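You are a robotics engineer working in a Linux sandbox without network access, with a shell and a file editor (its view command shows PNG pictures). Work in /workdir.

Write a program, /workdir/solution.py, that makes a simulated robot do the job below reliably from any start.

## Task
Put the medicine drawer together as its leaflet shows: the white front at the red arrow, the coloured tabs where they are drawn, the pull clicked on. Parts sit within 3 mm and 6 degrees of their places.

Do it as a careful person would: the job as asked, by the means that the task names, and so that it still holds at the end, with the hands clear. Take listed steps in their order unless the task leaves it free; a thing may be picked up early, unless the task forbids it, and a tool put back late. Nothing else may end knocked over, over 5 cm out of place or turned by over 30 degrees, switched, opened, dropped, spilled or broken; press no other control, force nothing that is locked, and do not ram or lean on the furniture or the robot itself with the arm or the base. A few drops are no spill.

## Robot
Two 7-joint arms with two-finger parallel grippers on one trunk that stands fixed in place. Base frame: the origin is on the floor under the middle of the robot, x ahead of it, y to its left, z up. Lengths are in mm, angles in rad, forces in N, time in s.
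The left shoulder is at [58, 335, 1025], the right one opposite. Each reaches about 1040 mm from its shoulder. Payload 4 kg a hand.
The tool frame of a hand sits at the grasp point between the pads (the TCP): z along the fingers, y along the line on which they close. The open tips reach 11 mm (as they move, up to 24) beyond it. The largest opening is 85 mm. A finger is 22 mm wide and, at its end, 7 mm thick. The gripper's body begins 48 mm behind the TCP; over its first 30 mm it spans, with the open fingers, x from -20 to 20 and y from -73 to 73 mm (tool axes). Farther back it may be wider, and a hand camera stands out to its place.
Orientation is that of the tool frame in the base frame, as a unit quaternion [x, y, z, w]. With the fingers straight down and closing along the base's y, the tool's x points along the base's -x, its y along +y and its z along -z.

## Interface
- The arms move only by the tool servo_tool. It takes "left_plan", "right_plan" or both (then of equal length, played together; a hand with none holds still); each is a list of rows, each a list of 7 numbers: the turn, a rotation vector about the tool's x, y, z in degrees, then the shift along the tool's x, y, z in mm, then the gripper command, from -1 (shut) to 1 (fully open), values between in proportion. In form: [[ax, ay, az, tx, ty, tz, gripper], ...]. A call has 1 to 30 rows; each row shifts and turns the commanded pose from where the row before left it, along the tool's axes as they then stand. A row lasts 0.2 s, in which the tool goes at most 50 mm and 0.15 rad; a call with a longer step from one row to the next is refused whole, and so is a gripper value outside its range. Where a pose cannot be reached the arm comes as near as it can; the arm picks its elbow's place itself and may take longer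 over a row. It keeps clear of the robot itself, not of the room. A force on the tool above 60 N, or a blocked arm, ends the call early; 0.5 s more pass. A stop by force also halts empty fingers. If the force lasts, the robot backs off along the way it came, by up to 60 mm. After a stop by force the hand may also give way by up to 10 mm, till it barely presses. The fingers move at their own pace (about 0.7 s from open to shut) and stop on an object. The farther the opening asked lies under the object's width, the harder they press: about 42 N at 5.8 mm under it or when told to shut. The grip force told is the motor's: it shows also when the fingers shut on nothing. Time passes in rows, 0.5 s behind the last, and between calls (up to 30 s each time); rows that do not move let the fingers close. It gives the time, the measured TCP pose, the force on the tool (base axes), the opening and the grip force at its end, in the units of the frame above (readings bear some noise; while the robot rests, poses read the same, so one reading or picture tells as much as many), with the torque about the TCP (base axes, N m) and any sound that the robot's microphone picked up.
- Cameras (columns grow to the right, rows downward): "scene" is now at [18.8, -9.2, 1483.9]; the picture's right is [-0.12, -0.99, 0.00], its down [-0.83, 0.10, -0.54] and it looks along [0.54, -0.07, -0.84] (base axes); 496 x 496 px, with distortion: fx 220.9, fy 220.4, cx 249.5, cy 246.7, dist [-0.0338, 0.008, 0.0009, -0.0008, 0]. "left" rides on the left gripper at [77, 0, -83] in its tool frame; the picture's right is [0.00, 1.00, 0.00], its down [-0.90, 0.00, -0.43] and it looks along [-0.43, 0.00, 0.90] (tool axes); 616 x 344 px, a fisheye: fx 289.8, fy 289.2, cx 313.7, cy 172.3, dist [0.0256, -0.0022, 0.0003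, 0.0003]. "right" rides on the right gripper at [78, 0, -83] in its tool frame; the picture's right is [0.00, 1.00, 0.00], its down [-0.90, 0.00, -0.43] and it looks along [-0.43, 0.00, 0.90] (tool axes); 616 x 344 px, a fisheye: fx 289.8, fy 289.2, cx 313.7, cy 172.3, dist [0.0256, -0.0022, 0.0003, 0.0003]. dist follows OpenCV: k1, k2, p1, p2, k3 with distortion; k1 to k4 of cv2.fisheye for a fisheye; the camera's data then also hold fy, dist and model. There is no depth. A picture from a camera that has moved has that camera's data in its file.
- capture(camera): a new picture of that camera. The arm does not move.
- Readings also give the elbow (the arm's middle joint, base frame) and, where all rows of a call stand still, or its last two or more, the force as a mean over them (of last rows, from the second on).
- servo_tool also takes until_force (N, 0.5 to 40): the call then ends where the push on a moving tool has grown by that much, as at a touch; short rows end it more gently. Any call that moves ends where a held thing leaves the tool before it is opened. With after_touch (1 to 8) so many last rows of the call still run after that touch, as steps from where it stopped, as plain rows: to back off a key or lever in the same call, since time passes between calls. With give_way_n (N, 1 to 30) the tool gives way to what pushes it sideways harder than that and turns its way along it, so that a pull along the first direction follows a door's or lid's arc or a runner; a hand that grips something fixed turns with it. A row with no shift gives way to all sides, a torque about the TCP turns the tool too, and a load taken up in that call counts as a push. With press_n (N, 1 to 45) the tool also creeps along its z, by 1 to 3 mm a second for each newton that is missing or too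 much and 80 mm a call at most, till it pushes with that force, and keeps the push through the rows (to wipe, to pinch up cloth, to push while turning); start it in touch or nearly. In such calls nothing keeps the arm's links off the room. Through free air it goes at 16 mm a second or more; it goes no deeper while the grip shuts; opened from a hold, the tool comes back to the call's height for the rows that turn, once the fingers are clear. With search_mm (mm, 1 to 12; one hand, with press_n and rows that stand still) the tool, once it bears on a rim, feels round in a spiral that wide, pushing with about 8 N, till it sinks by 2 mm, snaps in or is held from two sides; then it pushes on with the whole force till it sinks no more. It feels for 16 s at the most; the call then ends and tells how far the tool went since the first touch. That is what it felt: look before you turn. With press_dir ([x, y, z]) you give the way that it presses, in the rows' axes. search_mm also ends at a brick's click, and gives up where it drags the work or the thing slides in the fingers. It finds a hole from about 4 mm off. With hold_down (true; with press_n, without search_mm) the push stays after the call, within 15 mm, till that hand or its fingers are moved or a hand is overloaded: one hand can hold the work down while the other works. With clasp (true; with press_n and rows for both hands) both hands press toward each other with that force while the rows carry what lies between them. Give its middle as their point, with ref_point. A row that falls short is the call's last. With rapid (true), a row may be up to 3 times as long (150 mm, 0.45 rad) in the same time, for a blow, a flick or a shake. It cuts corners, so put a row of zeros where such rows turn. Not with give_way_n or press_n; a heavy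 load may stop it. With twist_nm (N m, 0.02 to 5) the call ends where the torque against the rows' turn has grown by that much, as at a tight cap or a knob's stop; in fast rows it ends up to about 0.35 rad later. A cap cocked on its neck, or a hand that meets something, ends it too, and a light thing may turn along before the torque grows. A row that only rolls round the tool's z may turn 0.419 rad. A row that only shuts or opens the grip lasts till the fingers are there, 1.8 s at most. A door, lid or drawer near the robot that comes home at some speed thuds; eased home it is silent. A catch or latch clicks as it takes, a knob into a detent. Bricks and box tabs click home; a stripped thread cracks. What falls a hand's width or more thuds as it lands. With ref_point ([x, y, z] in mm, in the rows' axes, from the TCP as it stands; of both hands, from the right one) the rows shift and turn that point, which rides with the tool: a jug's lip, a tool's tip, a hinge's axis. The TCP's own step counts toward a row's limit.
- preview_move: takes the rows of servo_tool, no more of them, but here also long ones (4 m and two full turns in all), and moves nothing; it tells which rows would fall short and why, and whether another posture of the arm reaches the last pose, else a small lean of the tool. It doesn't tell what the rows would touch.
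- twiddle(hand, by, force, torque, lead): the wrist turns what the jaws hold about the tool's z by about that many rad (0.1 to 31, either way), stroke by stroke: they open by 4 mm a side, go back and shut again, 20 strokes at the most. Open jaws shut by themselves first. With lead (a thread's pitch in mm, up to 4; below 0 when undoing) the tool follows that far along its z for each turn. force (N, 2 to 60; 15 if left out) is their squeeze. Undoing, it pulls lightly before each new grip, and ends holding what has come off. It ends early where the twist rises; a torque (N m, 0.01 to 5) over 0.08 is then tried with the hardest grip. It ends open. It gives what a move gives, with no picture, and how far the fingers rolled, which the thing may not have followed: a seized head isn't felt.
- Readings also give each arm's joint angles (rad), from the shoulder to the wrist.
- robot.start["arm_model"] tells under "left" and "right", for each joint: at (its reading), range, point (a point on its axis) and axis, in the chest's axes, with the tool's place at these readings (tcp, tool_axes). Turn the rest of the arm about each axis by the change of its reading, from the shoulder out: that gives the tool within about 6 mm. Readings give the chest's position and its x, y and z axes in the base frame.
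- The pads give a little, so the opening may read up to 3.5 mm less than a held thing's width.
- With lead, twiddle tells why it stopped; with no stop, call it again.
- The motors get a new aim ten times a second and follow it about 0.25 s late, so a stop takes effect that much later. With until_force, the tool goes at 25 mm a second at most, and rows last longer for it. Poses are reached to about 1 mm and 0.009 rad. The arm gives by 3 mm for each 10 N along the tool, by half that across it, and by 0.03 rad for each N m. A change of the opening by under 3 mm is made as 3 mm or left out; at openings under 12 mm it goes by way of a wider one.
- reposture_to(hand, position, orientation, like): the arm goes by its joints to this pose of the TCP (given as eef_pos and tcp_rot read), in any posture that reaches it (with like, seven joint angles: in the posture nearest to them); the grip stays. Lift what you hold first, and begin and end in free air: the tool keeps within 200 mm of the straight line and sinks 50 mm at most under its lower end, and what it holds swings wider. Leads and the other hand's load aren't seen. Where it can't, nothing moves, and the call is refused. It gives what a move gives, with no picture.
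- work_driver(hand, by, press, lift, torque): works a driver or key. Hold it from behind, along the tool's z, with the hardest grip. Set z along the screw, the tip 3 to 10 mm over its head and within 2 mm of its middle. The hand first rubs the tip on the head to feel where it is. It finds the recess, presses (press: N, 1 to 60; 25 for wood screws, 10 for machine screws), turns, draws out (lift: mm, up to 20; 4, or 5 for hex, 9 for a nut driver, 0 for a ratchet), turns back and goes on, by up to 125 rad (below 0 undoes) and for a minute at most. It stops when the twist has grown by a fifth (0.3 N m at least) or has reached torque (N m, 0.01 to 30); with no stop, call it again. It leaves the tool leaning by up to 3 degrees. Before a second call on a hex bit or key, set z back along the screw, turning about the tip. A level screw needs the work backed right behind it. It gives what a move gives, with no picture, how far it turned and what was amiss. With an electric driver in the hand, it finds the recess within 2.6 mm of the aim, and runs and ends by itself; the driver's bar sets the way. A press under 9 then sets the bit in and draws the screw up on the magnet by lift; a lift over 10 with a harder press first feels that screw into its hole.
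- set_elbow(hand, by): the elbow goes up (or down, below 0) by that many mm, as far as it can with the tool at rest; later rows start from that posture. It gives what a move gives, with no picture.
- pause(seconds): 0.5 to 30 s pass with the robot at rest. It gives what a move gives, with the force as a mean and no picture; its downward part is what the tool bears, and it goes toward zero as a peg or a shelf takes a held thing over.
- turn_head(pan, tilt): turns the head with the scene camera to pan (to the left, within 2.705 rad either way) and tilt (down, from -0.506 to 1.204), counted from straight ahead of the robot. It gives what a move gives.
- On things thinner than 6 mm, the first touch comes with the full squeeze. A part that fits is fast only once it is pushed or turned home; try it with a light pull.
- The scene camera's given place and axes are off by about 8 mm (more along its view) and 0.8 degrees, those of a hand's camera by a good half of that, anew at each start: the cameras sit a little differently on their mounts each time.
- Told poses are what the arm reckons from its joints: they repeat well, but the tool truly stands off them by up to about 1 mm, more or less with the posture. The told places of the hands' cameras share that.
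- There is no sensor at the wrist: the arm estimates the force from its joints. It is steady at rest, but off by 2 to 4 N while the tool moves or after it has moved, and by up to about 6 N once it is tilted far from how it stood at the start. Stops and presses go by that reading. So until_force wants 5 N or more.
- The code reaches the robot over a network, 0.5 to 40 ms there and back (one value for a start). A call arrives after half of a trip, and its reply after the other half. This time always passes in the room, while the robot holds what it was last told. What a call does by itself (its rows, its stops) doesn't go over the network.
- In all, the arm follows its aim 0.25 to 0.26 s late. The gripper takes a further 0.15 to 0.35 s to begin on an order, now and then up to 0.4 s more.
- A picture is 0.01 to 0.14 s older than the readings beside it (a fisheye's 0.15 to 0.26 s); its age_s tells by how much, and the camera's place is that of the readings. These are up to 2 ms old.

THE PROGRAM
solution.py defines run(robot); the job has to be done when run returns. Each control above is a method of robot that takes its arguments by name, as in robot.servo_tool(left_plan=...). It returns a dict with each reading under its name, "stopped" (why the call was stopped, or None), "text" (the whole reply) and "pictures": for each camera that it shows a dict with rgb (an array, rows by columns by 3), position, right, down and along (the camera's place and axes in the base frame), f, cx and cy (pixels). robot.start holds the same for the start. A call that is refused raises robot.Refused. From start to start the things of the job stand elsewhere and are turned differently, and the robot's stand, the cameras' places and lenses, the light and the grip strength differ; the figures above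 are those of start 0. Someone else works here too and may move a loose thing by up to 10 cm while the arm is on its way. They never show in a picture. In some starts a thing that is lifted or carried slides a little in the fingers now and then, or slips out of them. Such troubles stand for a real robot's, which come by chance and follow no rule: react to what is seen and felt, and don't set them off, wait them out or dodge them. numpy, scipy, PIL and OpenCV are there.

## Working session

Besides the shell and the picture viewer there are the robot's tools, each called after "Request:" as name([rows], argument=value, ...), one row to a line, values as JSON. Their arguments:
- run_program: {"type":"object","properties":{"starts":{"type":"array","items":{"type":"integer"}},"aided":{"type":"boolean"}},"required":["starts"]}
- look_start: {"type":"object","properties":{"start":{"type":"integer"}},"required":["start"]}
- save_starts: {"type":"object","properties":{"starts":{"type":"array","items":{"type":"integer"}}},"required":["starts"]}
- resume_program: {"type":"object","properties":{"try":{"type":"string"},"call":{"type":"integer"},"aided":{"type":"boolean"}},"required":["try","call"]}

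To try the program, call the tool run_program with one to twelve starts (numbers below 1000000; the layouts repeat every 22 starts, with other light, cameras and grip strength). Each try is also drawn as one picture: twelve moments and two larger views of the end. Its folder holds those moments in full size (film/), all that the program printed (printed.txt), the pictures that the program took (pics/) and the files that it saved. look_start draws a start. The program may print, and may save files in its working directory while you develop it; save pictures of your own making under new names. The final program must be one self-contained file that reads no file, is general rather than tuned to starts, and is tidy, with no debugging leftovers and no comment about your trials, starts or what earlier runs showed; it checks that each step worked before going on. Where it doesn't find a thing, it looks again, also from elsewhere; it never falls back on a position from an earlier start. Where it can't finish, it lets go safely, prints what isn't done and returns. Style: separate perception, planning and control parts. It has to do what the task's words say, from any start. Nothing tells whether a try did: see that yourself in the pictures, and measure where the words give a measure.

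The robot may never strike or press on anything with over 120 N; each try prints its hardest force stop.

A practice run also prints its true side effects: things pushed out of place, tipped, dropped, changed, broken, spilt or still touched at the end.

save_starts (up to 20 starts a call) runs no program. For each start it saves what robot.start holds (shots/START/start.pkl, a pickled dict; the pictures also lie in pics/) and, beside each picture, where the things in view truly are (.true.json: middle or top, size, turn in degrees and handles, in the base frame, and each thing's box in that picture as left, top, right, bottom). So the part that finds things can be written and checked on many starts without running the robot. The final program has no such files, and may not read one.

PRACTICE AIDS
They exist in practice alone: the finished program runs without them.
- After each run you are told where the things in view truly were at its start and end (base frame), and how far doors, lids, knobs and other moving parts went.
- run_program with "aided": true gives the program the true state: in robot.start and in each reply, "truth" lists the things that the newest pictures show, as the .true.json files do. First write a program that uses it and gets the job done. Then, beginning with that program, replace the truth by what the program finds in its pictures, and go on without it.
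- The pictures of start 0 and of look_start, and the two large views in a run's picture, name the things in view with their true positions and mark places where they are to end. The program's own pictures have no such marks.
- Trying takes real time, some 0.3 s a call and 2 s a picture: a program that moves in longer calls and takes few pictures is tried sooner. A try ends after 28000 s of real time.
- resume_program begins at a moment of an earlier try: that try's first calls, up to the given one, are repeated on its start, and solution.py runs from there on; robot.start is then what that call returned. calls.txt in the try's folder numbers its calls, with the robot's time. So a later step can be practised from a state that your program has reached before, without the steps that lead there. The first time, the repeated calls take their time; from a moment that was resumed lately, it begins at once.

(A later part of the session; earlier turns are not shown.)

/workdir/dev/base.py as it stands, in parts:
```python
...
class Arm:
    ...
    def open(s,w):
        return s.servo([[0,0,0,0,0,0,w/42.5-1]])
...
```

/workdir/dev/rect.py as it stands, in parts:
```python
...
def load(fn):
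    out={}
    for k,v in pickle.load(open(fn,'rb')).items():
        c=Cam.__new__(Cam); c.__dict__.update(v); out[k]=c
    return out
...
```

View /workdir/runs/043_start65/film.png

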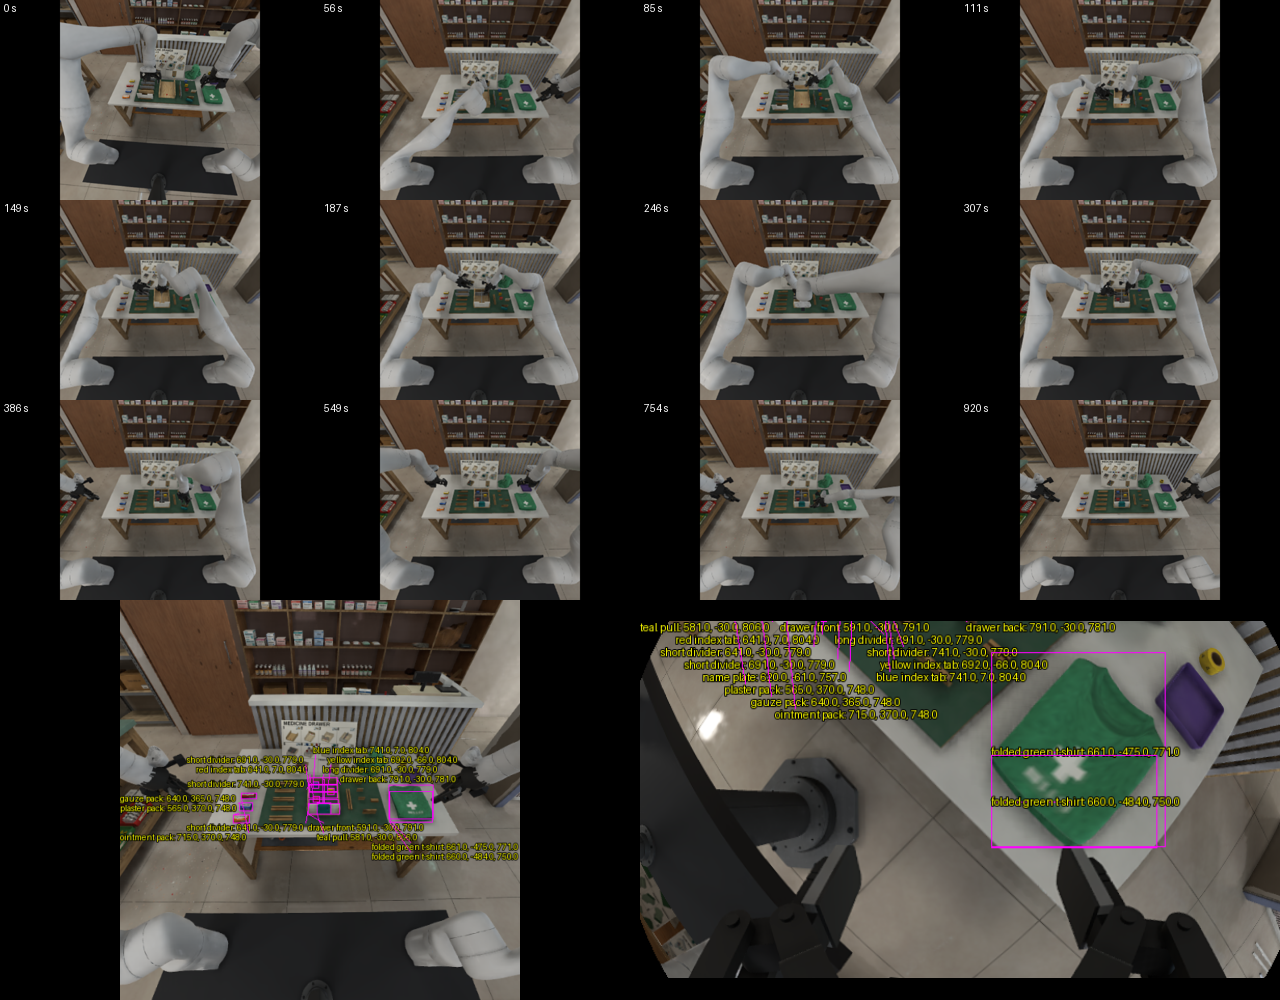

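```bash
cd /workdir; cat src/20_kit.py; tail -90 runs/043_start65/calls.txt | cut -c1-160; ls runs/043_start65/pics | tail -40
```

```text
# ----------------------------------------------------------------------------
# The kit: shapes of its pieces and what the leaflet shows
# ----------------------------------------------------------------------------
# The kit's frame lies on the board under the carcass's middle, x toward the
# drawer's back. A part's frame lies in the middle of its lower edge, x along
# its thickness, y along its length, z up.
FLOOR, RIM = 5.0, 55.0
PLAY = 0.4
GROOVES = ((-100, 4), (-50, 2), (0, 2), (50, 2), (100, 4))     # place, half thickness


def spans(start, end, grooves):
    """What is left of a stretch when grooves (place, half thickness) are cut from it."""
    cuts = [c + s * (half + PLAY) for c, half in grooves for s in (-1, 1)]
    return np.reshape([start, *cuts, end], (-1, 2))


def carcass_boxes():
    boxes = [box(-112, 112, -79, 79, 0, FLOOR)]
    for s in (-1, 1):
        boxes.append(box(-112, 112, s * 74, s * 79, FLOOR, RIM))
        boxes += [box(a, b, s * 70, s * 74, FLOOR, RIM) for a, b in spans(-112, 112, GROOVES)]
    return boxes


def wall_boxes(inward, height):
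    """The front or back, with the groove on its inner face."""
    return ([box(-4 * inward, inward, -73.6, 73.6, 0, height)]
            + both_sides(inward, 4 * inward, 2.4, 73.6, 0, height))


def rails(x, y, half_thickness, half_length):
    inner = half_thickness + 0.5
    return [box(x + s * inner, x + s * (inner + 7), y - half_length, y + half_length, 0, 11)
            for s in (-1, 1)]


def stand_boxes():
    """The stands on the board, in which the parts wait."""
    boxes = [box(-103.8, -96.2, -257, -193, 0, 30)]
    for x, half in ((-130, 4), (-70, 4), (-10, 2), (50, 2), (110, 2)):
        boxes += rails(x, 205, half, 55)
    boxes += [box(-80, 60, -135 + s * 2.5, -135 + s * 9.5, 0, 11) for s in (-1, 1)]
    boxes += [box(x - 1.8, x + 1.8, -217, -183, 0, 22) for x in (-10, 50, 110)]
    return boxes + rails(-20, -268, 1, 20)


CARCASS = Shape(carcass_boxes())
BOARD = Shape([box(-170, 150, -310, 310, -11, 0)], pitch=4)
STANDS = Shape(stand_boxes(), pitch=4)
BACK = Shape(wall_boxes(-1, 50), flips=[X])
FRONT = Shape(wall_boxes(1, 52) + both_sides(-4, 4, 25, 73.6, 52, 70))
SHORT = Shape([box(-2, 2, -73.6, 73.6, 23, 46)] + both_sides(-2, 2, 2.4, 73.6, 0, 23), flips=[Z])
LONG = Shape([box(-2, 2, -98.6, 98.6, 0, 23)]
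             + [box(-2, 2, a, b, 23, 46) for a, b in spans(-98.6, 98.6, GROOVES[1:4])], flips=[Z])
TAB = Shape([box(-5.4, 5.4, -15, 15, 14, 32), box(-5.4, -2.4, -15, 15, 0, 14),
             box(2.4, 5.4, -15, 15, 0, 14)], pitch=1.5, flips=[Z])
PULL = Shape([box(-7.3, -4.4, -31, 31, 0, 38.5), box(4.4, 7.3, -31, 31, 21.5, 38.5),
              box(-4.4, 4.4, -24.6, 24.6, 21.5, 38.5), box(-27.4, -7.3, -31, 31, 0, 4.2),
              box(-13.3, -10.2, -21.5, 21.5, 4.2, 8.2)]
             + both_sides(-10.2, -7.3, 25.6, 31, 4.2, 25)
             + both_sides(-13.3, -10.2, 21.5, 31, 4.2, 25), pitch=1.5)
PLATE = Shape([box(-1, 1, -25, 25, 0, 36)], pitch=1.5, flips=[Z])
# Lines along the lettering on both faces of the plate.
LETTERING = grid({0: (1.1, 2.2), 2: (1.5, 1.5)})[:, None, :3] + np.arange(-17, 17.1, 0.5)[:, None] * Y + 22.5 * Z

TABLE = Shape([box(-400, 600, -900, 900, -60, -11)])
APRONS = [Shape([box(-195, 150, -y, y, -60, -11)]) for y in (345, 480)]     # where things that fall may lie
# Room that is left to other things on the table: low ones beside the board, tall ones behind it.
BESIDE = Shape([box(-200, 200, 350, 900, -11, 20), box(-200, 200, -900, -340, -11, 40),
                box(175, 600, -900, 900, -11, 90), box(195, 600, -900, 900, -11, 280)])

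LEAFLET_AXES = turn(17 * Y) @ np.c_[-Y, Z, -X]                  # it leans back behind the board: right, up, out
LENGTHWISE = turn(90 * Z)
PARTS = {                                                       # shape, colour, pose in its stand
    "back": (BACK, "wood", pose((-70, 205, 0))),
    "front": (FRONT, "white", pose((-130, 205, 0))),
    "long divider": (LONG, "grey", pose((-10, -135, 0), LENGTHWISE)),
    "first short divider": (SHORT, "grey", pose((-10, 205, 0))),
    "second short divider": (SHORT, "grey", pose((50, 205, 0))),
    "third short divider": (SHORT, "grey", pose((110, 205, 0))),
    "red tab": (TAB, "red", pose((-10, -200, 8))),
    "yellow tab": (TAB, "yellow", pose((50, -200, 8))),
    "blue tab": (TAB, "blue", pose((110, -200, 8))),
    "pull": (PULL, "teal", pose((-100, -225, 9))),
    "name plate": (PLATE, "cream", pose((-20, -268, 0))),
}


def kit_shape():
    """Board, carcass and the parts that stand fast in their stands, as one shape."""
    boxes = [*BOARD.boxes, *STANDS.boxes, *CARCASS.boxes]
    for shape, _, home in PARTS.values():
        if shape is not PULL:
            boxes += list(np.sort(carry(home, shape.boxes), axis=1))
    return Shape(boxes, pitch=5)


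@dataclass
class Place:
    """Where a part is to end, and how it gets there from above."""
    base: Body
    local: np.ndarray
    depth: float                # from the mouth of its grooves down to its seat
    aside: float = 0.0          # how far along its x it has to come down to the mouth
    clicks: bool = False

    def at(self, height=0.0, aside=0.0):
        return self.base.T @ self.local @ pose((aside, 0, height))

    def miss(self, part):
        """The step from the seat to a part's pose, whichever way round the part may sit."""
        steps = difference(self.at(), part.T @ np.array(part.shape.symmetries))
        return steps[length(steps[:, 3:]).argmin()]

    def has(self, part):
        """Whether a part is in its grooves, at any height."""
        step = self.miss(part)
        return length(step[:2]) < 2.4 and -3 < step[2] < self.depth - 4 and length(step[3:]) < 5


def leaflet(carcass, parts, drawn):
    """The leaflet's steps in their order, each as {part: place}; its plan has the tabs {colour: (x, y)}."""
    back, front, long, first, second, third, *tabs, pull, plate = parts.values()
    dividers = {50: first, 0: second, -50: third}

    def groove(x, R=np.eye(3)):
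        return Place(carcass, pose((x, 0, FLOOR), R), RIM - FLOOR)

    def astride(x, y):
        return Place(dividers[x], pose((0, y, 32)), 14)

    return [{back: groove(100)},
            {front: groove(-100)},
            {long: groove(0, LENGTHWISE)},
            {divider: groove(x) for x, divider in dividers.items()},
            {tab: astride(*drawn[tab.colour]) for tab in tabs},
            {pull: Place(front, pose((0, 0, 30.6)), 18, clicks=True)},
            {plate: Place(pull, pose((-8.75, 0, 4.2)), 21, aside=-4)}]


262 549.3 s capture
263 549.3 s capture
264 552.0 s servo_tool
265 552.1 s capture
266 552.1 s capture
267 585.2 s servo_tool
268 585.2 s capture
269 588.4 s servo_tool
270 588.4 s capture
271 592.6 s servo_tool
272 592.6 s capture
273 611.7 s servo_tool
274 611.7 s capture
275 614.9 s servo_tool
276 614.9 s capture
277 617.6 s servo_tool
278 617.7 s capture
279 634.2 s servo_tool
280 634.2 s capture
281 637.7 s servo_tool
282 637.8 s capture
283 641.3 s servo_tool
284 641.3 s capture
285 658.1 s servo_tool
286 658.1 s capture
287 661.7 s servo_tool
288 661.7 s capture
289 665.3 s servo_tool
290 665.3 s capture
291 681.9 s servo_tool
292 681.9 s capture
293 685.5 s servo_tool
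294 685.5 s capture
295 689.0 s servo_tool
296 689.0 s capture
297 705.5 s servo_tool
298 705.5 s capture
299 709.0 s servo_tool
300 709.0 s capture
301 712.6 s servo_tool
302 712.6 s capture
303 729.5 s servo_tool
304 729.5 s capture
305 733.1 s servo_tool
306 733.1 s capture
307 736.6 s servo_tool
308 736.7 s capture
309 753.5 s servo_tool
310 753.5 s capture
311 757.1 s servo_tool
312 757.1 s capture
313 760.7 s servo_tool
314 760.7 s capture
315 777.5 s servo_tool
316 777.5 s capture
317 781.1 s servo_tool
318 781.1 s capture
319 784.7 s servo_tool
320 784.7 s capture
321 801.6 s servo_tool
322 801.6 s capture
323 805.2 s servo_tool
324 805.2 s capture
325 808.8 s servo_tool
326 808.8 s capture
327 825.4 s servo_tool
328 825.4 s capture
329 829.0 s servo_tool
330 829.0 s capture
331 832.6 s servo_tool
332 832.6 s capture
333 849.5 s servo_tool
334 849.5 s capture
335 853.1 s servo_tool
336 853.1 s capture
337 856.7 s servo_tool
338 856.7 s capture
339 873.3 s servo_tool
340 873.3 s capture
341 876.8 s servo_tool
342 876.9 s capture
343 880.4 s servo_tool
344 880.4 s capture
345 897.5 s servo_tool
346 897.5 s capture
347 901.0 s servo_tool
348 901.1 s capture
349 904.6 s servo_tool
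350 904.6 s capture
351 920.1 s servo_tool
354_right.json
354_right.png
356_right.json
356_right.png
358_right.json
358_right.png
360_right.json
360_right.png
362_right.json
362_right.png
365_right.json
365_right.png
367_right.json
367_right.png
369_right.json
369_right.png
371_right.json
371_right.png
373_right.json
373_right.png
375_right.json
375_right.png
378_right.json
378_right.png
380_right.json
380_right.png
382_right.json
382_right.png
384_right.json
384_right.png
386_right.json
386_right.png
388_right.json
388_right.png
391_right.json
391_right.png
393_right.json
393_right.png
395_right.json
395_right.png
```

```bash
cd /workdir && sed -n 225,264p runs/043_start65/calls.txt | cut -c1-160; ls runs/043_start65/pics | grep png | tail -75 | head -36 | tr '\n' ' '; python3 - <<'E'
import glob,json,numpy as np
from PIL import Image, ImageDraw
fs=sorted(glob.glob('runs/043_start65/pics/*.png'))[-56:-39]
for f in fs:
    d=json.load(open(f[:-3]+'json')); print(f[-14:], np.round(d.get('position')), np.round(d.get('along'),2))
fs=fs[-12:]
W=Image.new('RGB',(616*3,344*4))
for i,f in enumerate(fs):
    im=Image.open(f).convert('RGB'); ImageDraw.Draw(im).text((5,5),f[-14:],fill='yellow'); W.paste(im,(616*(i%3),344*(i//3)))
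W.save('/tmp/m65.png')
E
```

```text
225 396.1 s servo_tool
226 402.8 s servo_tool
227 405.5 s servo_tool
228 405.5 s capture
229 405.6 s capture
230 437.3 s servo_tool
231 438.8 s servo_tool
232 438.8 s capture
233 438.9 s capture
234 470.0 s servo_tool
235 471.1 s servo_tool
236 473.2 s servo_tool
237 474.3 s servo_tool
238 476.4 s servo_tool
239 478.6 s servo_tool
240 480.7 s servo_tool
241 482.8 s servo_tool
242 484.1 s servo_tool
243 484.1 s capture
244 484.2 s capture
245 493.1 s servo_tool
246 493.1 s capture
247 494.2 s servo_tool
248 495.8 s servo_tool
249 496.9 s servo_tool
250 498.4 s servo_tool
251 499.8 s servo_tool
252 503.2 s servo_tool
253 504.3 s servo_tool
254 505.2 s servo_tool
255 510.1 s servo_tool
256 510.2 s capture
257 510.2 s capture
258 514.7 s servo_tool
259 514.7 s capture
260 514.8 s capture
261 549.3 s servo_tool
262 549.3 s capture
263 549.3 s capture
264 552.0 s servo_tool
201_left.png 205_right.png 206_left.png 213_left.png 214_right.png 216_right.png 224_right.png 225_left.png 228_right.png 229_left.png 233_right.png 234_left.png 241_left.png 242_right.png 244_right.png 247_right.png 249_right.png 253_right.png 261_right.png 262_left.png 266_right.png 267_left.png 278_left.png 279_right.png 281_right.png 292_left.png 293_right.png 295_left.png 296_right.png 299_left.png 300_right.png 302_left.png 303_right.png 306_right.png 308_left.png 310_right.png s/262_left.png [391.  44. 970.] [ 0.8  -0.33 -0.51]
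/266_right.png [589.  20. 958.] [ 0.01 -0.2  -0.98]
s/267_left.png [391.  44. 970.] [ 0.8  -0.33 -0.51]
s/278_left.png [391.  44. 971.] [ 0.8  -0.33 -0.51]
/279_right.png [589.  20. 942.] [ 0.01 -0.19 -0.98]
/281_right.png [ 669. -221.  957.] [-0.   -0.42 -0.91]
s/292_left.png [ 619.  129. 1091.] [-0. -0. -1.]
/293_right.png [ 620. -190. 1090.] [ 0. -0. -1.]
s/295_left.png [ 639.  271. 1020.] [ 0.   -0.52 -0.85]
/296_right.png [ 640. -330. 1021.] [-0.    0.53 -0.85]
s/299_left.png [ 629.  299. 1131.] [-0.   -0.01 -1.  ]
/300_right.png [ 630. -360. 1132.] [ 0. -0. -1.]
s/302_left.png [ 718.  200. 1090.] [ 0.13 -0.12 -0.98]
/303_right.png [ 720. -260. 1090.] [ 0.12  0.12 -0.99]
/306_right.png [ 566. -117.  965.] [ 0.11  0.4  -0.91]
s/308_left.png [564.  60. 964.] [ 0.11 -0.4  -0.91]
/310_right.png [491. -29. 964.] [ 0.56 -0.07 -0.82]
```

View /tmp/m65.png

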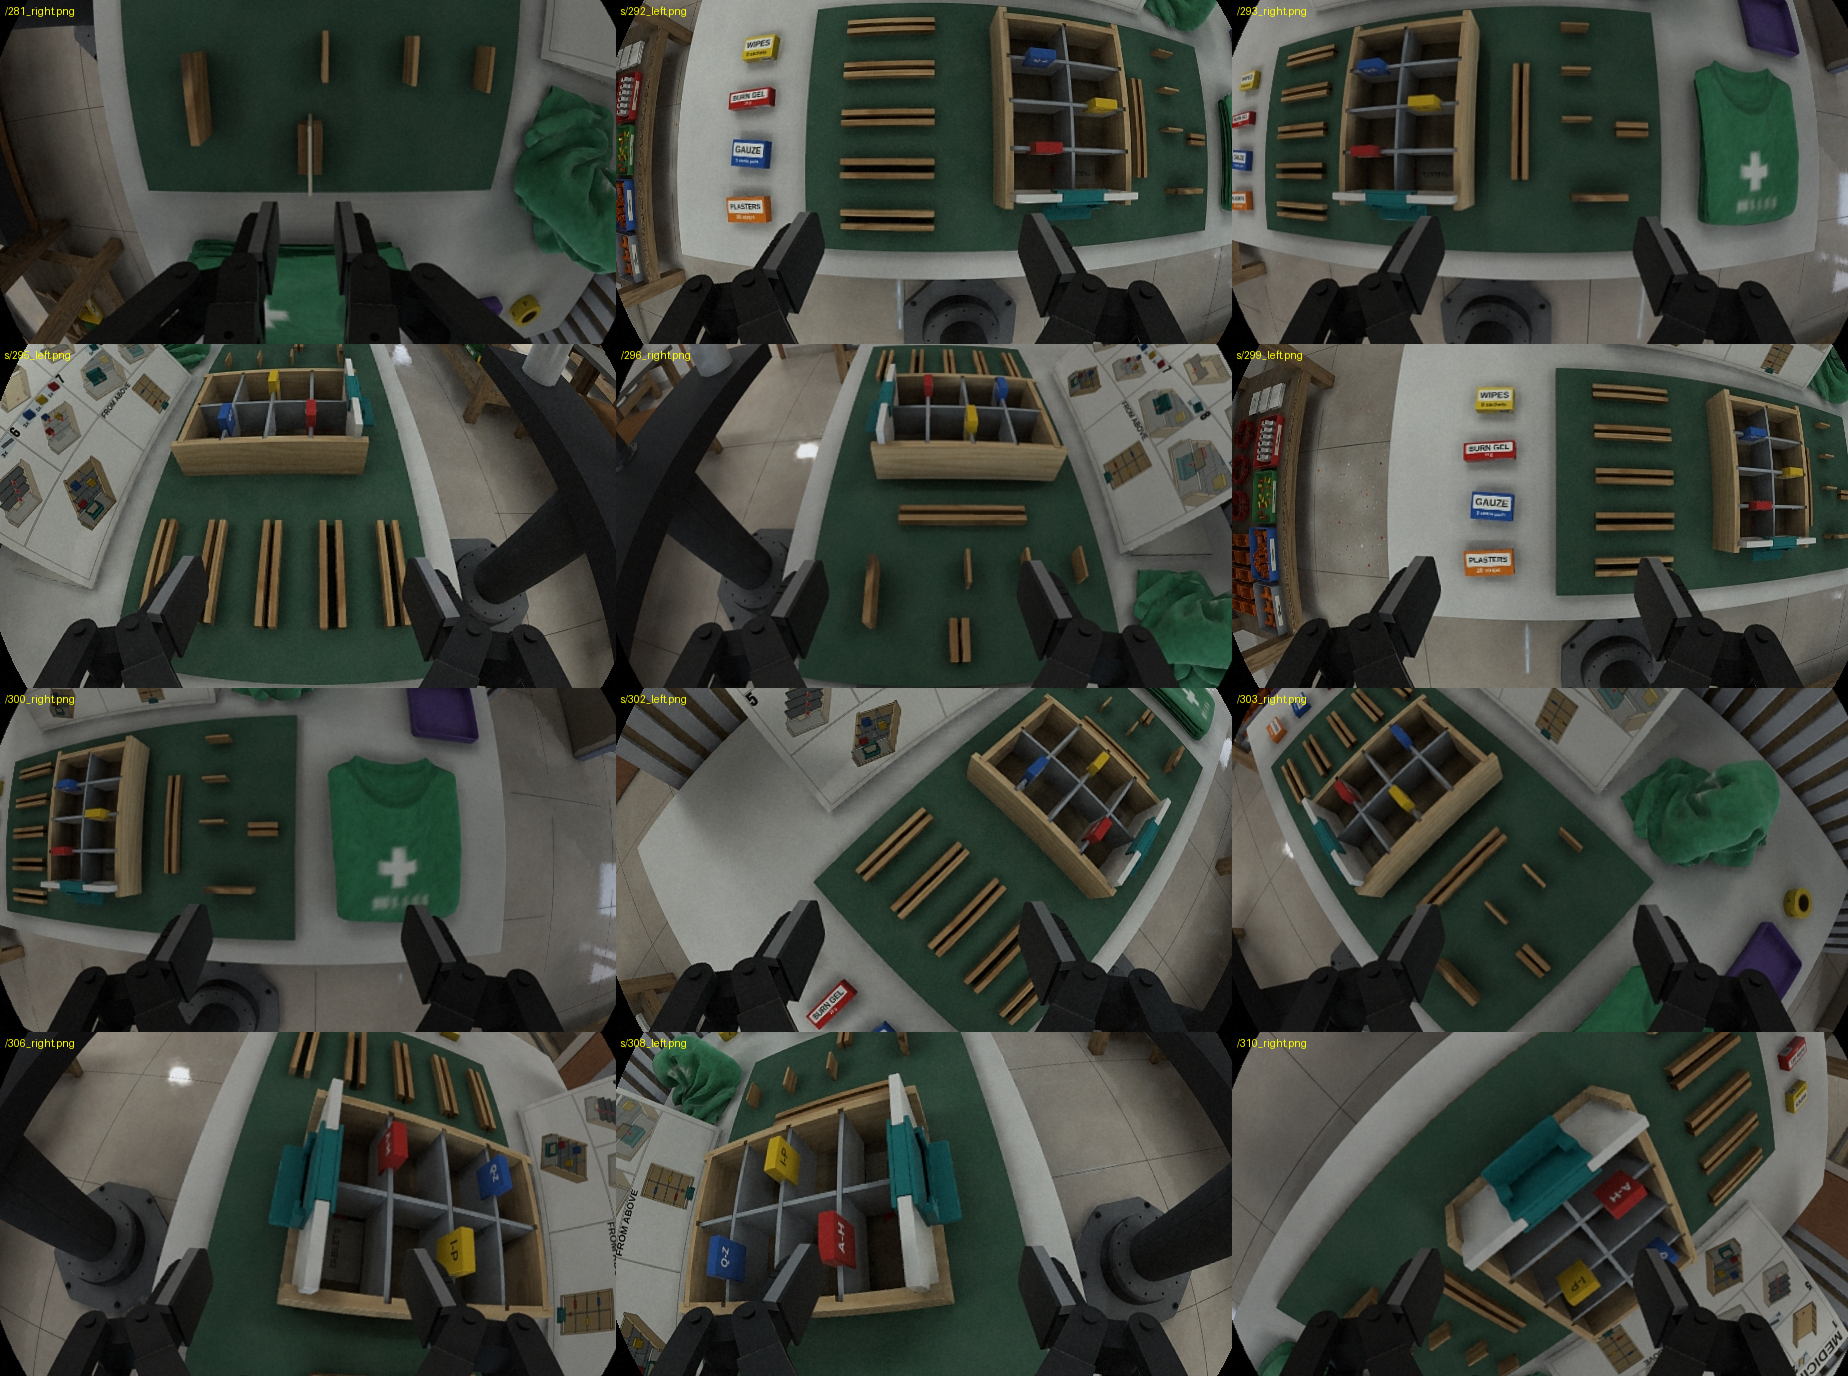

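```bash
cd /workdir && sed -n 1,48p src/50_plan.py; sed -n 326,520p src/50_plan.py; grep -n "def hand_boxes" -B22 -A32 src/*.py | cut -d- -f3- | head -90
```

```text
# ----------------------------------------------------------------------------
# Planning
# ----------------------------------------------------------------------------
STANDOFF = 70.0                 # from where a hand looks at its grasp
HOVER = 13.0                    # over the mouth of the grooves
RUN_UP = 11.0                   # behind a part, fingers come down to shove it
HANDOVER_COST = 5.0
SKEWS = (15, -15, 30, -30, 45, -45)
MEETING_SPOTS = np.array([(-60, 0, 190), *itertools.product((-40, 10), (-190, 190), (80, 115, 150, 190))], float)
ROOMS = ((22, 3.0, 0.0), (12, 2.0, 0.6), (7, 0.7, 1.6))     # spare opening, margin round the hand, cost


@dataclass
class Grasps:
    """Poses of the TCP in a part's frame, with the fingers' widths and a cost for each."""
    poses: np.ndarray
    widths: np.ndarray
    costs: np.ndarray

    def __getitem__(self, index):
        return Grasps(self.poses[index], self.widths[index], self.costs[index])

    def costing(self, costs):
        return Grasps(self.poses, self.widths, costs)

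    def cheapest(self, count):
        """The indices of the cheapest grasps, and of as many spread over the dearer ones."""
        order = np.argsort(self.costs)[:np.isfinite(self.costs).sum()]
        return np.r_[order[:count], order[count::max(1, len(order) // count)]]


@dataclass
class Hold:
    """How an arm holds, or is to hold, a part."""
    arm: Arm
    part: Body
    grasp: np.ndarray
    width: float

    @property
    def grasps(self):
        return Grasps(self.grasp[None], np.array([self.width]), np.zeros(1))

    def height_in(self, place):
        """How high over its seat the part is by the arm's readings."""
        return difference(place.at(), self.arm.T @ inverse(self.grasp))[2]



    def slides(self, part):
        """The level ways along which a part is free to slide on the board, each with its distances."""
        board, distances = self.scene.board.T, np.arange(0, 111, 3.0)
        ways = [unit(s * part.T[:3, 1] * (1, 1, 0)) for s in (-1, 1) if abs(part.T[2, 1]) < 0.7]
        for way in [turn(angle * Z) @ board[:3, 0] for angle in range(0, 360, 45)] + ways:
            poses = shifted(part.T, distances[:, None] * way)
            gap = np.array([gaps(part.shape.boxes, poses, *body.thing) for body in self.scene.bodies(part)])
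            out = (np.abs(carry(inverse(board) @ poses, part.shape.middle) + 10 * X)[:, :2] - (130, 275)).max(1)
            free = np.minimum.accumulate((gap > np.minimum(gap[:, :1], 0) - 1.2).all(0) & (out <= max(out[0], 0)))
            if free[4]:
                yield way, distances[free][:3:-1][::4][::-1]

    def fingers(self, arm, part, way):
        """Poses of shut fingers that are about to touch a part from behind, and their costs."""
        side, tips = np.cross(Z, way), hand_boxes(0)[:2]
        points = carry(part.T, part.shape.points) - part.middle
        strip = points[np.abs(points @ side) < 20]
        rear = strip[strip @ way < (strip @ way).min() + 8]
        aside, below, heading, tilt, roll = combinations(
            np.arange(-15, 16, 1.5), (1.5, 3, 6, 10, 16, 22), np.arange(0, 360, 90), (-20, 0, 20, 40), (-20, 0, 20))
        R = hand_axes(np.degrees(np.arctan2(way[1], way[0])) + heading, tilt) @ turn(roll * X)
        corners = carry(pose(R=R), box_corners(tips)[:, 1::2].reshape(-1, 3))
        touch = part.middle + (rear @ way).min() * way + aside * side + (rear[:, 2].max() - below) * Z
        poses = pose(touch - (corners @ way).max(1)[:, None] * way - (corners @ side).mean(1)[:, None] * side
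                     - corners[..., 2].min(1)[:, None] * Z, R)
        costs = arm.strain(poses) + slant(poses) + (np.abs(aside) / 8 + np.abs(roll) / 20)[:, 0]
        i = np.flatnonzero(np.isfinite(costs) & (gaps(tips, shifted(poses, 8 * way), *part.thing) < -1))
        i = i[clearance(hand_boxes(0), poses[i], self.scene.obstacles(part), 2.0) > 0.5]
        i = i[clearance(hand_boxes(0, sweep=STANDOFF), shifted(poses[i], -RUN_UP * way), [part], 4.0) > 3]
        flesh = np.random.default_rng(0).uniform((-10, -6, -19), (10, 6, -1), (500, 3)) + tip_reach(0) * Z
        pressed = inverse(part.T) @ shifted(poses[i], 8 * way)
        bite = np.array([part.shape.contains(carry(T, flesh)).sum() for T in pressed])
        return poses[i], costs[i] + 20 / np.sqrt(bite + 1)

    def ease(self, part, shift):
        """The cost of taking a part after a shift."""
        moved = Body(part.name, part.shape, shifted(part.T, shift))
        costs = np.sort(np.concatenate([self.grasps.takes(arm, part, moved)[0].costs for arm in self.grasps.arms]))
        return np.minimum(costs[:30], 25 + shift[0] / 10).mean()

    def shove(self, part):
        """The best shove as (arm, its pose at the first touch, shift)."""
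        plans, obstacles, hand = [], self.scene.obstacles(part), hand_boxes(0, sweep=STANDOFF)
        for way, distances in self.slides(part):
            gains = [self.ease(part, d * way) + d / 40 for d in distances]
            doubt = 10 * min(8 * np.abs(way @ part.T[:3, :3] * part.T[2, :3]).max(), 1)      # it may tip as it goes
            doubt += sum(6 * (length(part.middle - middle) < 10 and way @ old > 0.9) for middle, old in self.tried)
            for arm in self.grasps.arms:
                poses, costs = self.fingers(arm, part, way)
                gap, gone = np.full(len(poses), 8.0), -RUN_UP
                for distance, gain in zip(distances, gains):
                    for d in np.linspace(gone, distance, 2 + int((distance - gone) / 13)):
                        i = np.flatnonzero(gap > 0.5)
                        gap[i] = np.minimum(gap[i], clearance(hand, shifted(poses[i], d * way), obstacles, 8.0))
                    gone, total = distance, costs + 2 * tightness(gap, 0.5) + arm.strain(shifted(poses, distance * way))
                    if np.isfinite(total).any():
                        plans.append((gain + doubt + total.min() / 2, arm, poses[total.argmin()], distance * way))
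        if not plans:
            raise NoGrasp(f"there is no way to hold or shove the {part.name}")
        _, arm, T, shift = min(plans, key=lambda plan: plan[0])
        self.tried.append((part.middle, unit(shift)))
        note("SHOVE", part.name, arm.name, _, self.ease(part, shift), shift, T[:3, 2], T[:3, 0])
        return arm, T, shift


class MotionPlanner:
    """Finds free ways for the hands, and poses from which their cameras see well."""

    def __init__(self, scene, holds):
        self.scene, self.holds = scene, holds

    def pieces(self, arm):
        """The hand and its load, each as (boxes, pose in the tool's frame)."""
        hold = self.holds.get(arm)
        if hold:
            return [(hand_boxes(hold.width), np.eye(4)), (hold.part.shape.boxes, inverse(hold.grasp))]
        return [(hand_boxes(min(arm.width, arm.opening), abs(arm.width - arm.opening)), np.eye(4))]

    def room(self, arm, poses):
        obstacles = self.scene.obstacles(*(hold.part for hold in self.holds.values()))
        return np.min([clearance(boxes, poses @ T, obstacles, 10.0) for boxes, T in self.pieces(arm)], axis=0)

    def apart(self, arm, poses, other_poses):
        """How far the two hands with their loads are from each other."""
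        hands = [gaps(a, poses @ A, b, other_poses @ B) for a, A in self.pieces(arm) for b, B in self.pieces(arm.other)]
        return np.min(hands + [arm.from_other(poses, other_poses)], axis=0)

    def raised(self, arm, T, height):
        """A pose, lifted till the hand and its load are that high over the board."""
        lowest = min(carry(T @ local, box_corners(boxes))[..., 2].min() for boxes, local in self.pieces(arm))
        return arm.leaned(shifted(T, max(self.scene.level + height - lowest, 0) * Z), limit=REACH - 2)

    def is_free(self, arm, corners):
        """Whether the way through the corners can be gone; it may not get tighter than a tight end is."""
        ends = self.room(arm, np.array([corners[0], corners[-1]]))
        for k, (a, b) in enumerate(zip(corners, corners[1:])):
            poses = np.array([a, *arm.line(a, b, 15.0)])
            least, shift = 8.0, unit((b - a)[:3, 3])
            straight = abs(shift[2]) > 0.999 or (arm not in self.holds and abs(shift @ a[:3, 2]) > 0.999)
            for end, leg in zip(ends, (0, len(corners) - 2)):
                if k == leg and (straight or end > 4):
                    least = min(least, end - (1.5 if straight else 0.1))
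            slacks = arm.slacks(poses)
            if ((slacks < np.minimum(slacks[[0, -1]].min(0), 0) - 5).any()
                    or np.abs(np.diff(arm.joints(poses)[3])).max() > 90 or self.room(arm, poses).min() < least):
                return False
        return True

    def ways(self, arm, target):
        """Free paths to a pose: straight or over the things, then by drawing back and by swerves to the arm's side."""
        if near(arm.T, target, 1, 0.5):
            yield np.array([arm.T])
        for swerves, back in itertools.product(((0, 0), (0, 1), (1, 0), (1, 1), None), (0, STANDOFF)):
            start, end = (arm.leaned(backed(T, back), limit=REACH) if back else T for T in (arm.T, target))
            for height in (-np.inf, 90, 130, 190):
                up, over = self.raised(arm, start, height), self.raised(arm, end, height)
                wide = [arm.leaned(shifted(T, (-30, arm.side * 120, 0))) for T in (up, over)]
                middle = list(itertools.compress(wide, swerves)) if swerves else [parked(arm)]
                corners = [arm.T]
                for T in (start, up, *middle, over, end, target):
                    corners += [] if near(T, corners[-1], 0.01, 0.01) else [T]
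                if len(corners) > 1 and self.is_free(arm, corners):
                    yield arm.path(corners[1:])
                    break

    def together(self, arm, target, other_target):
        """Paths for both hands on which they stay apart; one may have to wait for the other."""
        found, own, others = [], [], []
        for a, b in itertools.zip_longest(self.ways(arm, target), self.ways(arm.other, other_target)):
            pairs = [(earlier, b) for earlier in own if b is not None]
            others += [b] * (b is not None)
            pairs += [(a, other) for other in others if a is not None]
            own += [a] * (a is not None)
            for a, b in pairs:
                for delay in (0, 6, -6, len(a), -len(b)):
                    count = max(len(a) + max(-delay, 0), len(b) + max(delay, 0))
                    A, B = (path[np.clip(np.arange(count) - max(wait, 0), 0, len(path) - 1)]
                            for path, wait in ((a, -delay), (b, delay)))
                    apart = self.apart(arm, A, B)
                    lack = max(min(18, apart[0] - 2, apart[-1] - 2) - apart.min(), 0)
                    if lack == 0 or apart.min() > 6:
                        found.append((lack, count, {arm: A, arm.other: B}))
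            if any(lack == 0 for lack, _, _ in found):
                break
        return min(found, key=lambda paths: paths[:2])[2] if found else None

    def free_spot(self, hold):
        """The hand's pose that lays its part on the most open spot of the board."""
        arm, board = hold.arm, self.scene.board
        T = arm.T @ inverse(hold.grasp)
        corners = carry(T, box_corners(hold.part.shape.outline)[0])
        foot = np.r_[corners.mean(0)[:2], corners[:, 2].min()]
        spots = carry(board.T, grid({0: (140, 10), 1: (280, 10)})[:, :3] + (-10, 0, 1))
        poses = shifted(arm.T, spots - foot)
        others = self.scene.bodies(hold.part, board)
        room = np.min([clearance(boxes, poses @ local, others, 40.0) for boxes, local in self.pieces(arm)], axis=0)
        return poses[(arm.strain(poses) - room / 10 + length(spots - foot) / 500).argmin()]

    def outlooks(self, arm, point, distance):
        """Poses in reach from which a hand's camera looks at a point, their costs, and the lines of sight."""
        angles = np.arange(0, 360, 20)
        heading, tilt, roll, farther = combinations(angles, (30, 42, 54), angles, (0, 40, 80))
        R = hand_axes(heading, tilt) @ turn(roll * Z)
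        poses = camera_pose(point - (distance + farther) * R[:, :, 2], R @ turn((CAMERA_SLANT - 6) * Y))
        winding = (np.array(arm.joints(poses)).T - arm.joints(parked(arm)))[:, [1, 3]] / (110, 170)
        crossing = np.exp(-arm.side * arm.forearm(poses)[0][:, 1] / 70)
        costs = arm.strain(poses) + dot(winding, winding) + crossing + (((tilt - 40) / 20) ** 2 + farther / 45)[:, 0]
        i = np.flatnonzero(np.isfinite(costs))
        i = i[clearance(hand_boxes(OPEN), poses[i], self.scene.obstacles(), 20.0) > 15]
        return poses[i], costs[i], R[i, :, 2]

    def shares_seen(self, poses, points, things):
        """The share of the points that an open hand's camera sees from each pose."""
        fingers = hand_boxes(OPEN)[:8]
        return np.array([in_sight(carry(T, CAMERA), points, things + [(fingers, T)]).mean() for T in poses])

    def watches(self, hold, place):
        """The best poses for the free hand to watch a held part go into its place."""
        arm, shape, T = hold.arm.other, hold.part.shape, place.at(place.depth)
        holder = T @ hold.grasp
        poses, costs, sights = self.outlooks(arm, carry(T, 10 * Z), 160 + 0.4 * shape.size.max())
        for other in (shifted(holder, 50 * Z), holder, place.at() @ hold.grasp):
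            hands = gaps(hand_boxes(OPEN), poses, hand_boxes(hold.width, 11), other)
            costs = costs + tightness(np.minimum(arm.from_other(poses, other), hands) / 10, 2.4) / 2
        costs += 4 * (1 - np.abs(sights @ holder[:3, 1])) + 0.4 * (sights[:, 0] < 0)
        best = np.argsort(costs)[:min(40, np.isfinite(costs).sum())]
        things = [body.thing for body in self.scene.bodies(hold.part)] + [(hand_boxes(hold.width), holder)]
        points = carry(T, shape.points[::len(shape.points) // 80])
        return list(poses[best[np.argsort(costs[best] - 4 * self.shares_seen(poses[best], points, things))[:6]]])

    def facing(self, arm, frame):
        """The best poses from which a hand's camera faces the x-y plane of a frame."""
        poses, costs, sights = self.outlooks(arm, frame[:3, 3], 150)
        return poses[np.argsort(costs + 20 * sights @ frame[:3, 2])[:5]]
EASY_POSTURE = [-0.55, 0.2, 0.0, 1.8, -0.45, 1.1, 1.5]
CAMERA = np.array([77.5, 0, -83])
CAMERA_SLANT = 25.5


def hand_axes(heading, tilt=0.0):
    """Fingers down, the camera's side toward heading, the fingers swung that way by tilt."""
    return turn(heading * Z) @ turn(-tilt * Y) @ np.diag([1.0, -1.0, -1.0])


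def heading_and_swing(R):
    """Splits a hand's axes into a heading and the swing that takes it off the vertical."""
    swing = unit(np.cross(-Z, R[:, 2])) * angle_between(-Z, R[:, 2])
    side = turn(-swing) @ R[:, 0]
    return np.degrees(np.arctan2(side[1], side[0])), swing


def tip_reach(width):
    """How far the finger tips reach beyond the TCP at an opening."""
    return 11 + 0.96 * (np.sqrt(57.5 ** 2 - (width / 2 - 5.5) ** 2) - 44)


src/40_control.py:30:def hand_boxes(width, spare=0.0, margin=0.0, sweep=0.0):
    """The room that the hand takes while it opens from width by spare and draws back by sweep."""
    a, b, tip = width / 2, min(width + spare, OPEN) / 2, tip_reach(width)
    links, knuckles = max(b + 33, b / 2 + 47), max(b + 33, 63)
    boxes = np.array(both_sides(-11, 11, a, b + 7, tip - 38, tip)
                     + both_sides(-8, 8, a, b + 14, tip - 38, tip - 5)
                     + both_sides(-14, 14, a, b + 22, tip - 50, tip - 37)
                     + both_sides(-14, 14, a, b + 33, tip - 60, tip - 42)
                     + [box(-20, 20, -links, links, tip - 72, tip - 52),
                        box(-20, 20, -knuckles, knuckles, -92, tip - 70),
                        box(-38, 38, -43, 43, -142, -86), box(-47, 47, -47, 47, -355, -142),
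                        box(-58, -30, -20, 20, -128, -78), box(30, 88, -46, 46, -180, -138),
                        box(30, 97, -18, 18, -120, -66)])                      # the last is the camera
    return boxes + [[-margin, -margin, -sweep], [margin, margin, 0]]


class Arm:
    """One arm: what it can reach, and its moves along straight lines."""

    def __init__(self, rig, name):
        self.rig, self.name = rig, name
        self.side = 1 if name == "left" else -1
        model = rig.readings["arm_model"][name]
        chest = pose(rig.readings["chest position"], np.array(rig.readings["chest axes"], float).T)
        self.shoulder = carry(chest, [*model["point"][0][:2], model["point"][1][2]])
        self.mount = np.eye(4)
        self.opening = OPEN

    def read(self, key):
        return np.array(self.rig.readings[f"{self.name}_{key}"], float)

    @property
    def other(self):
```

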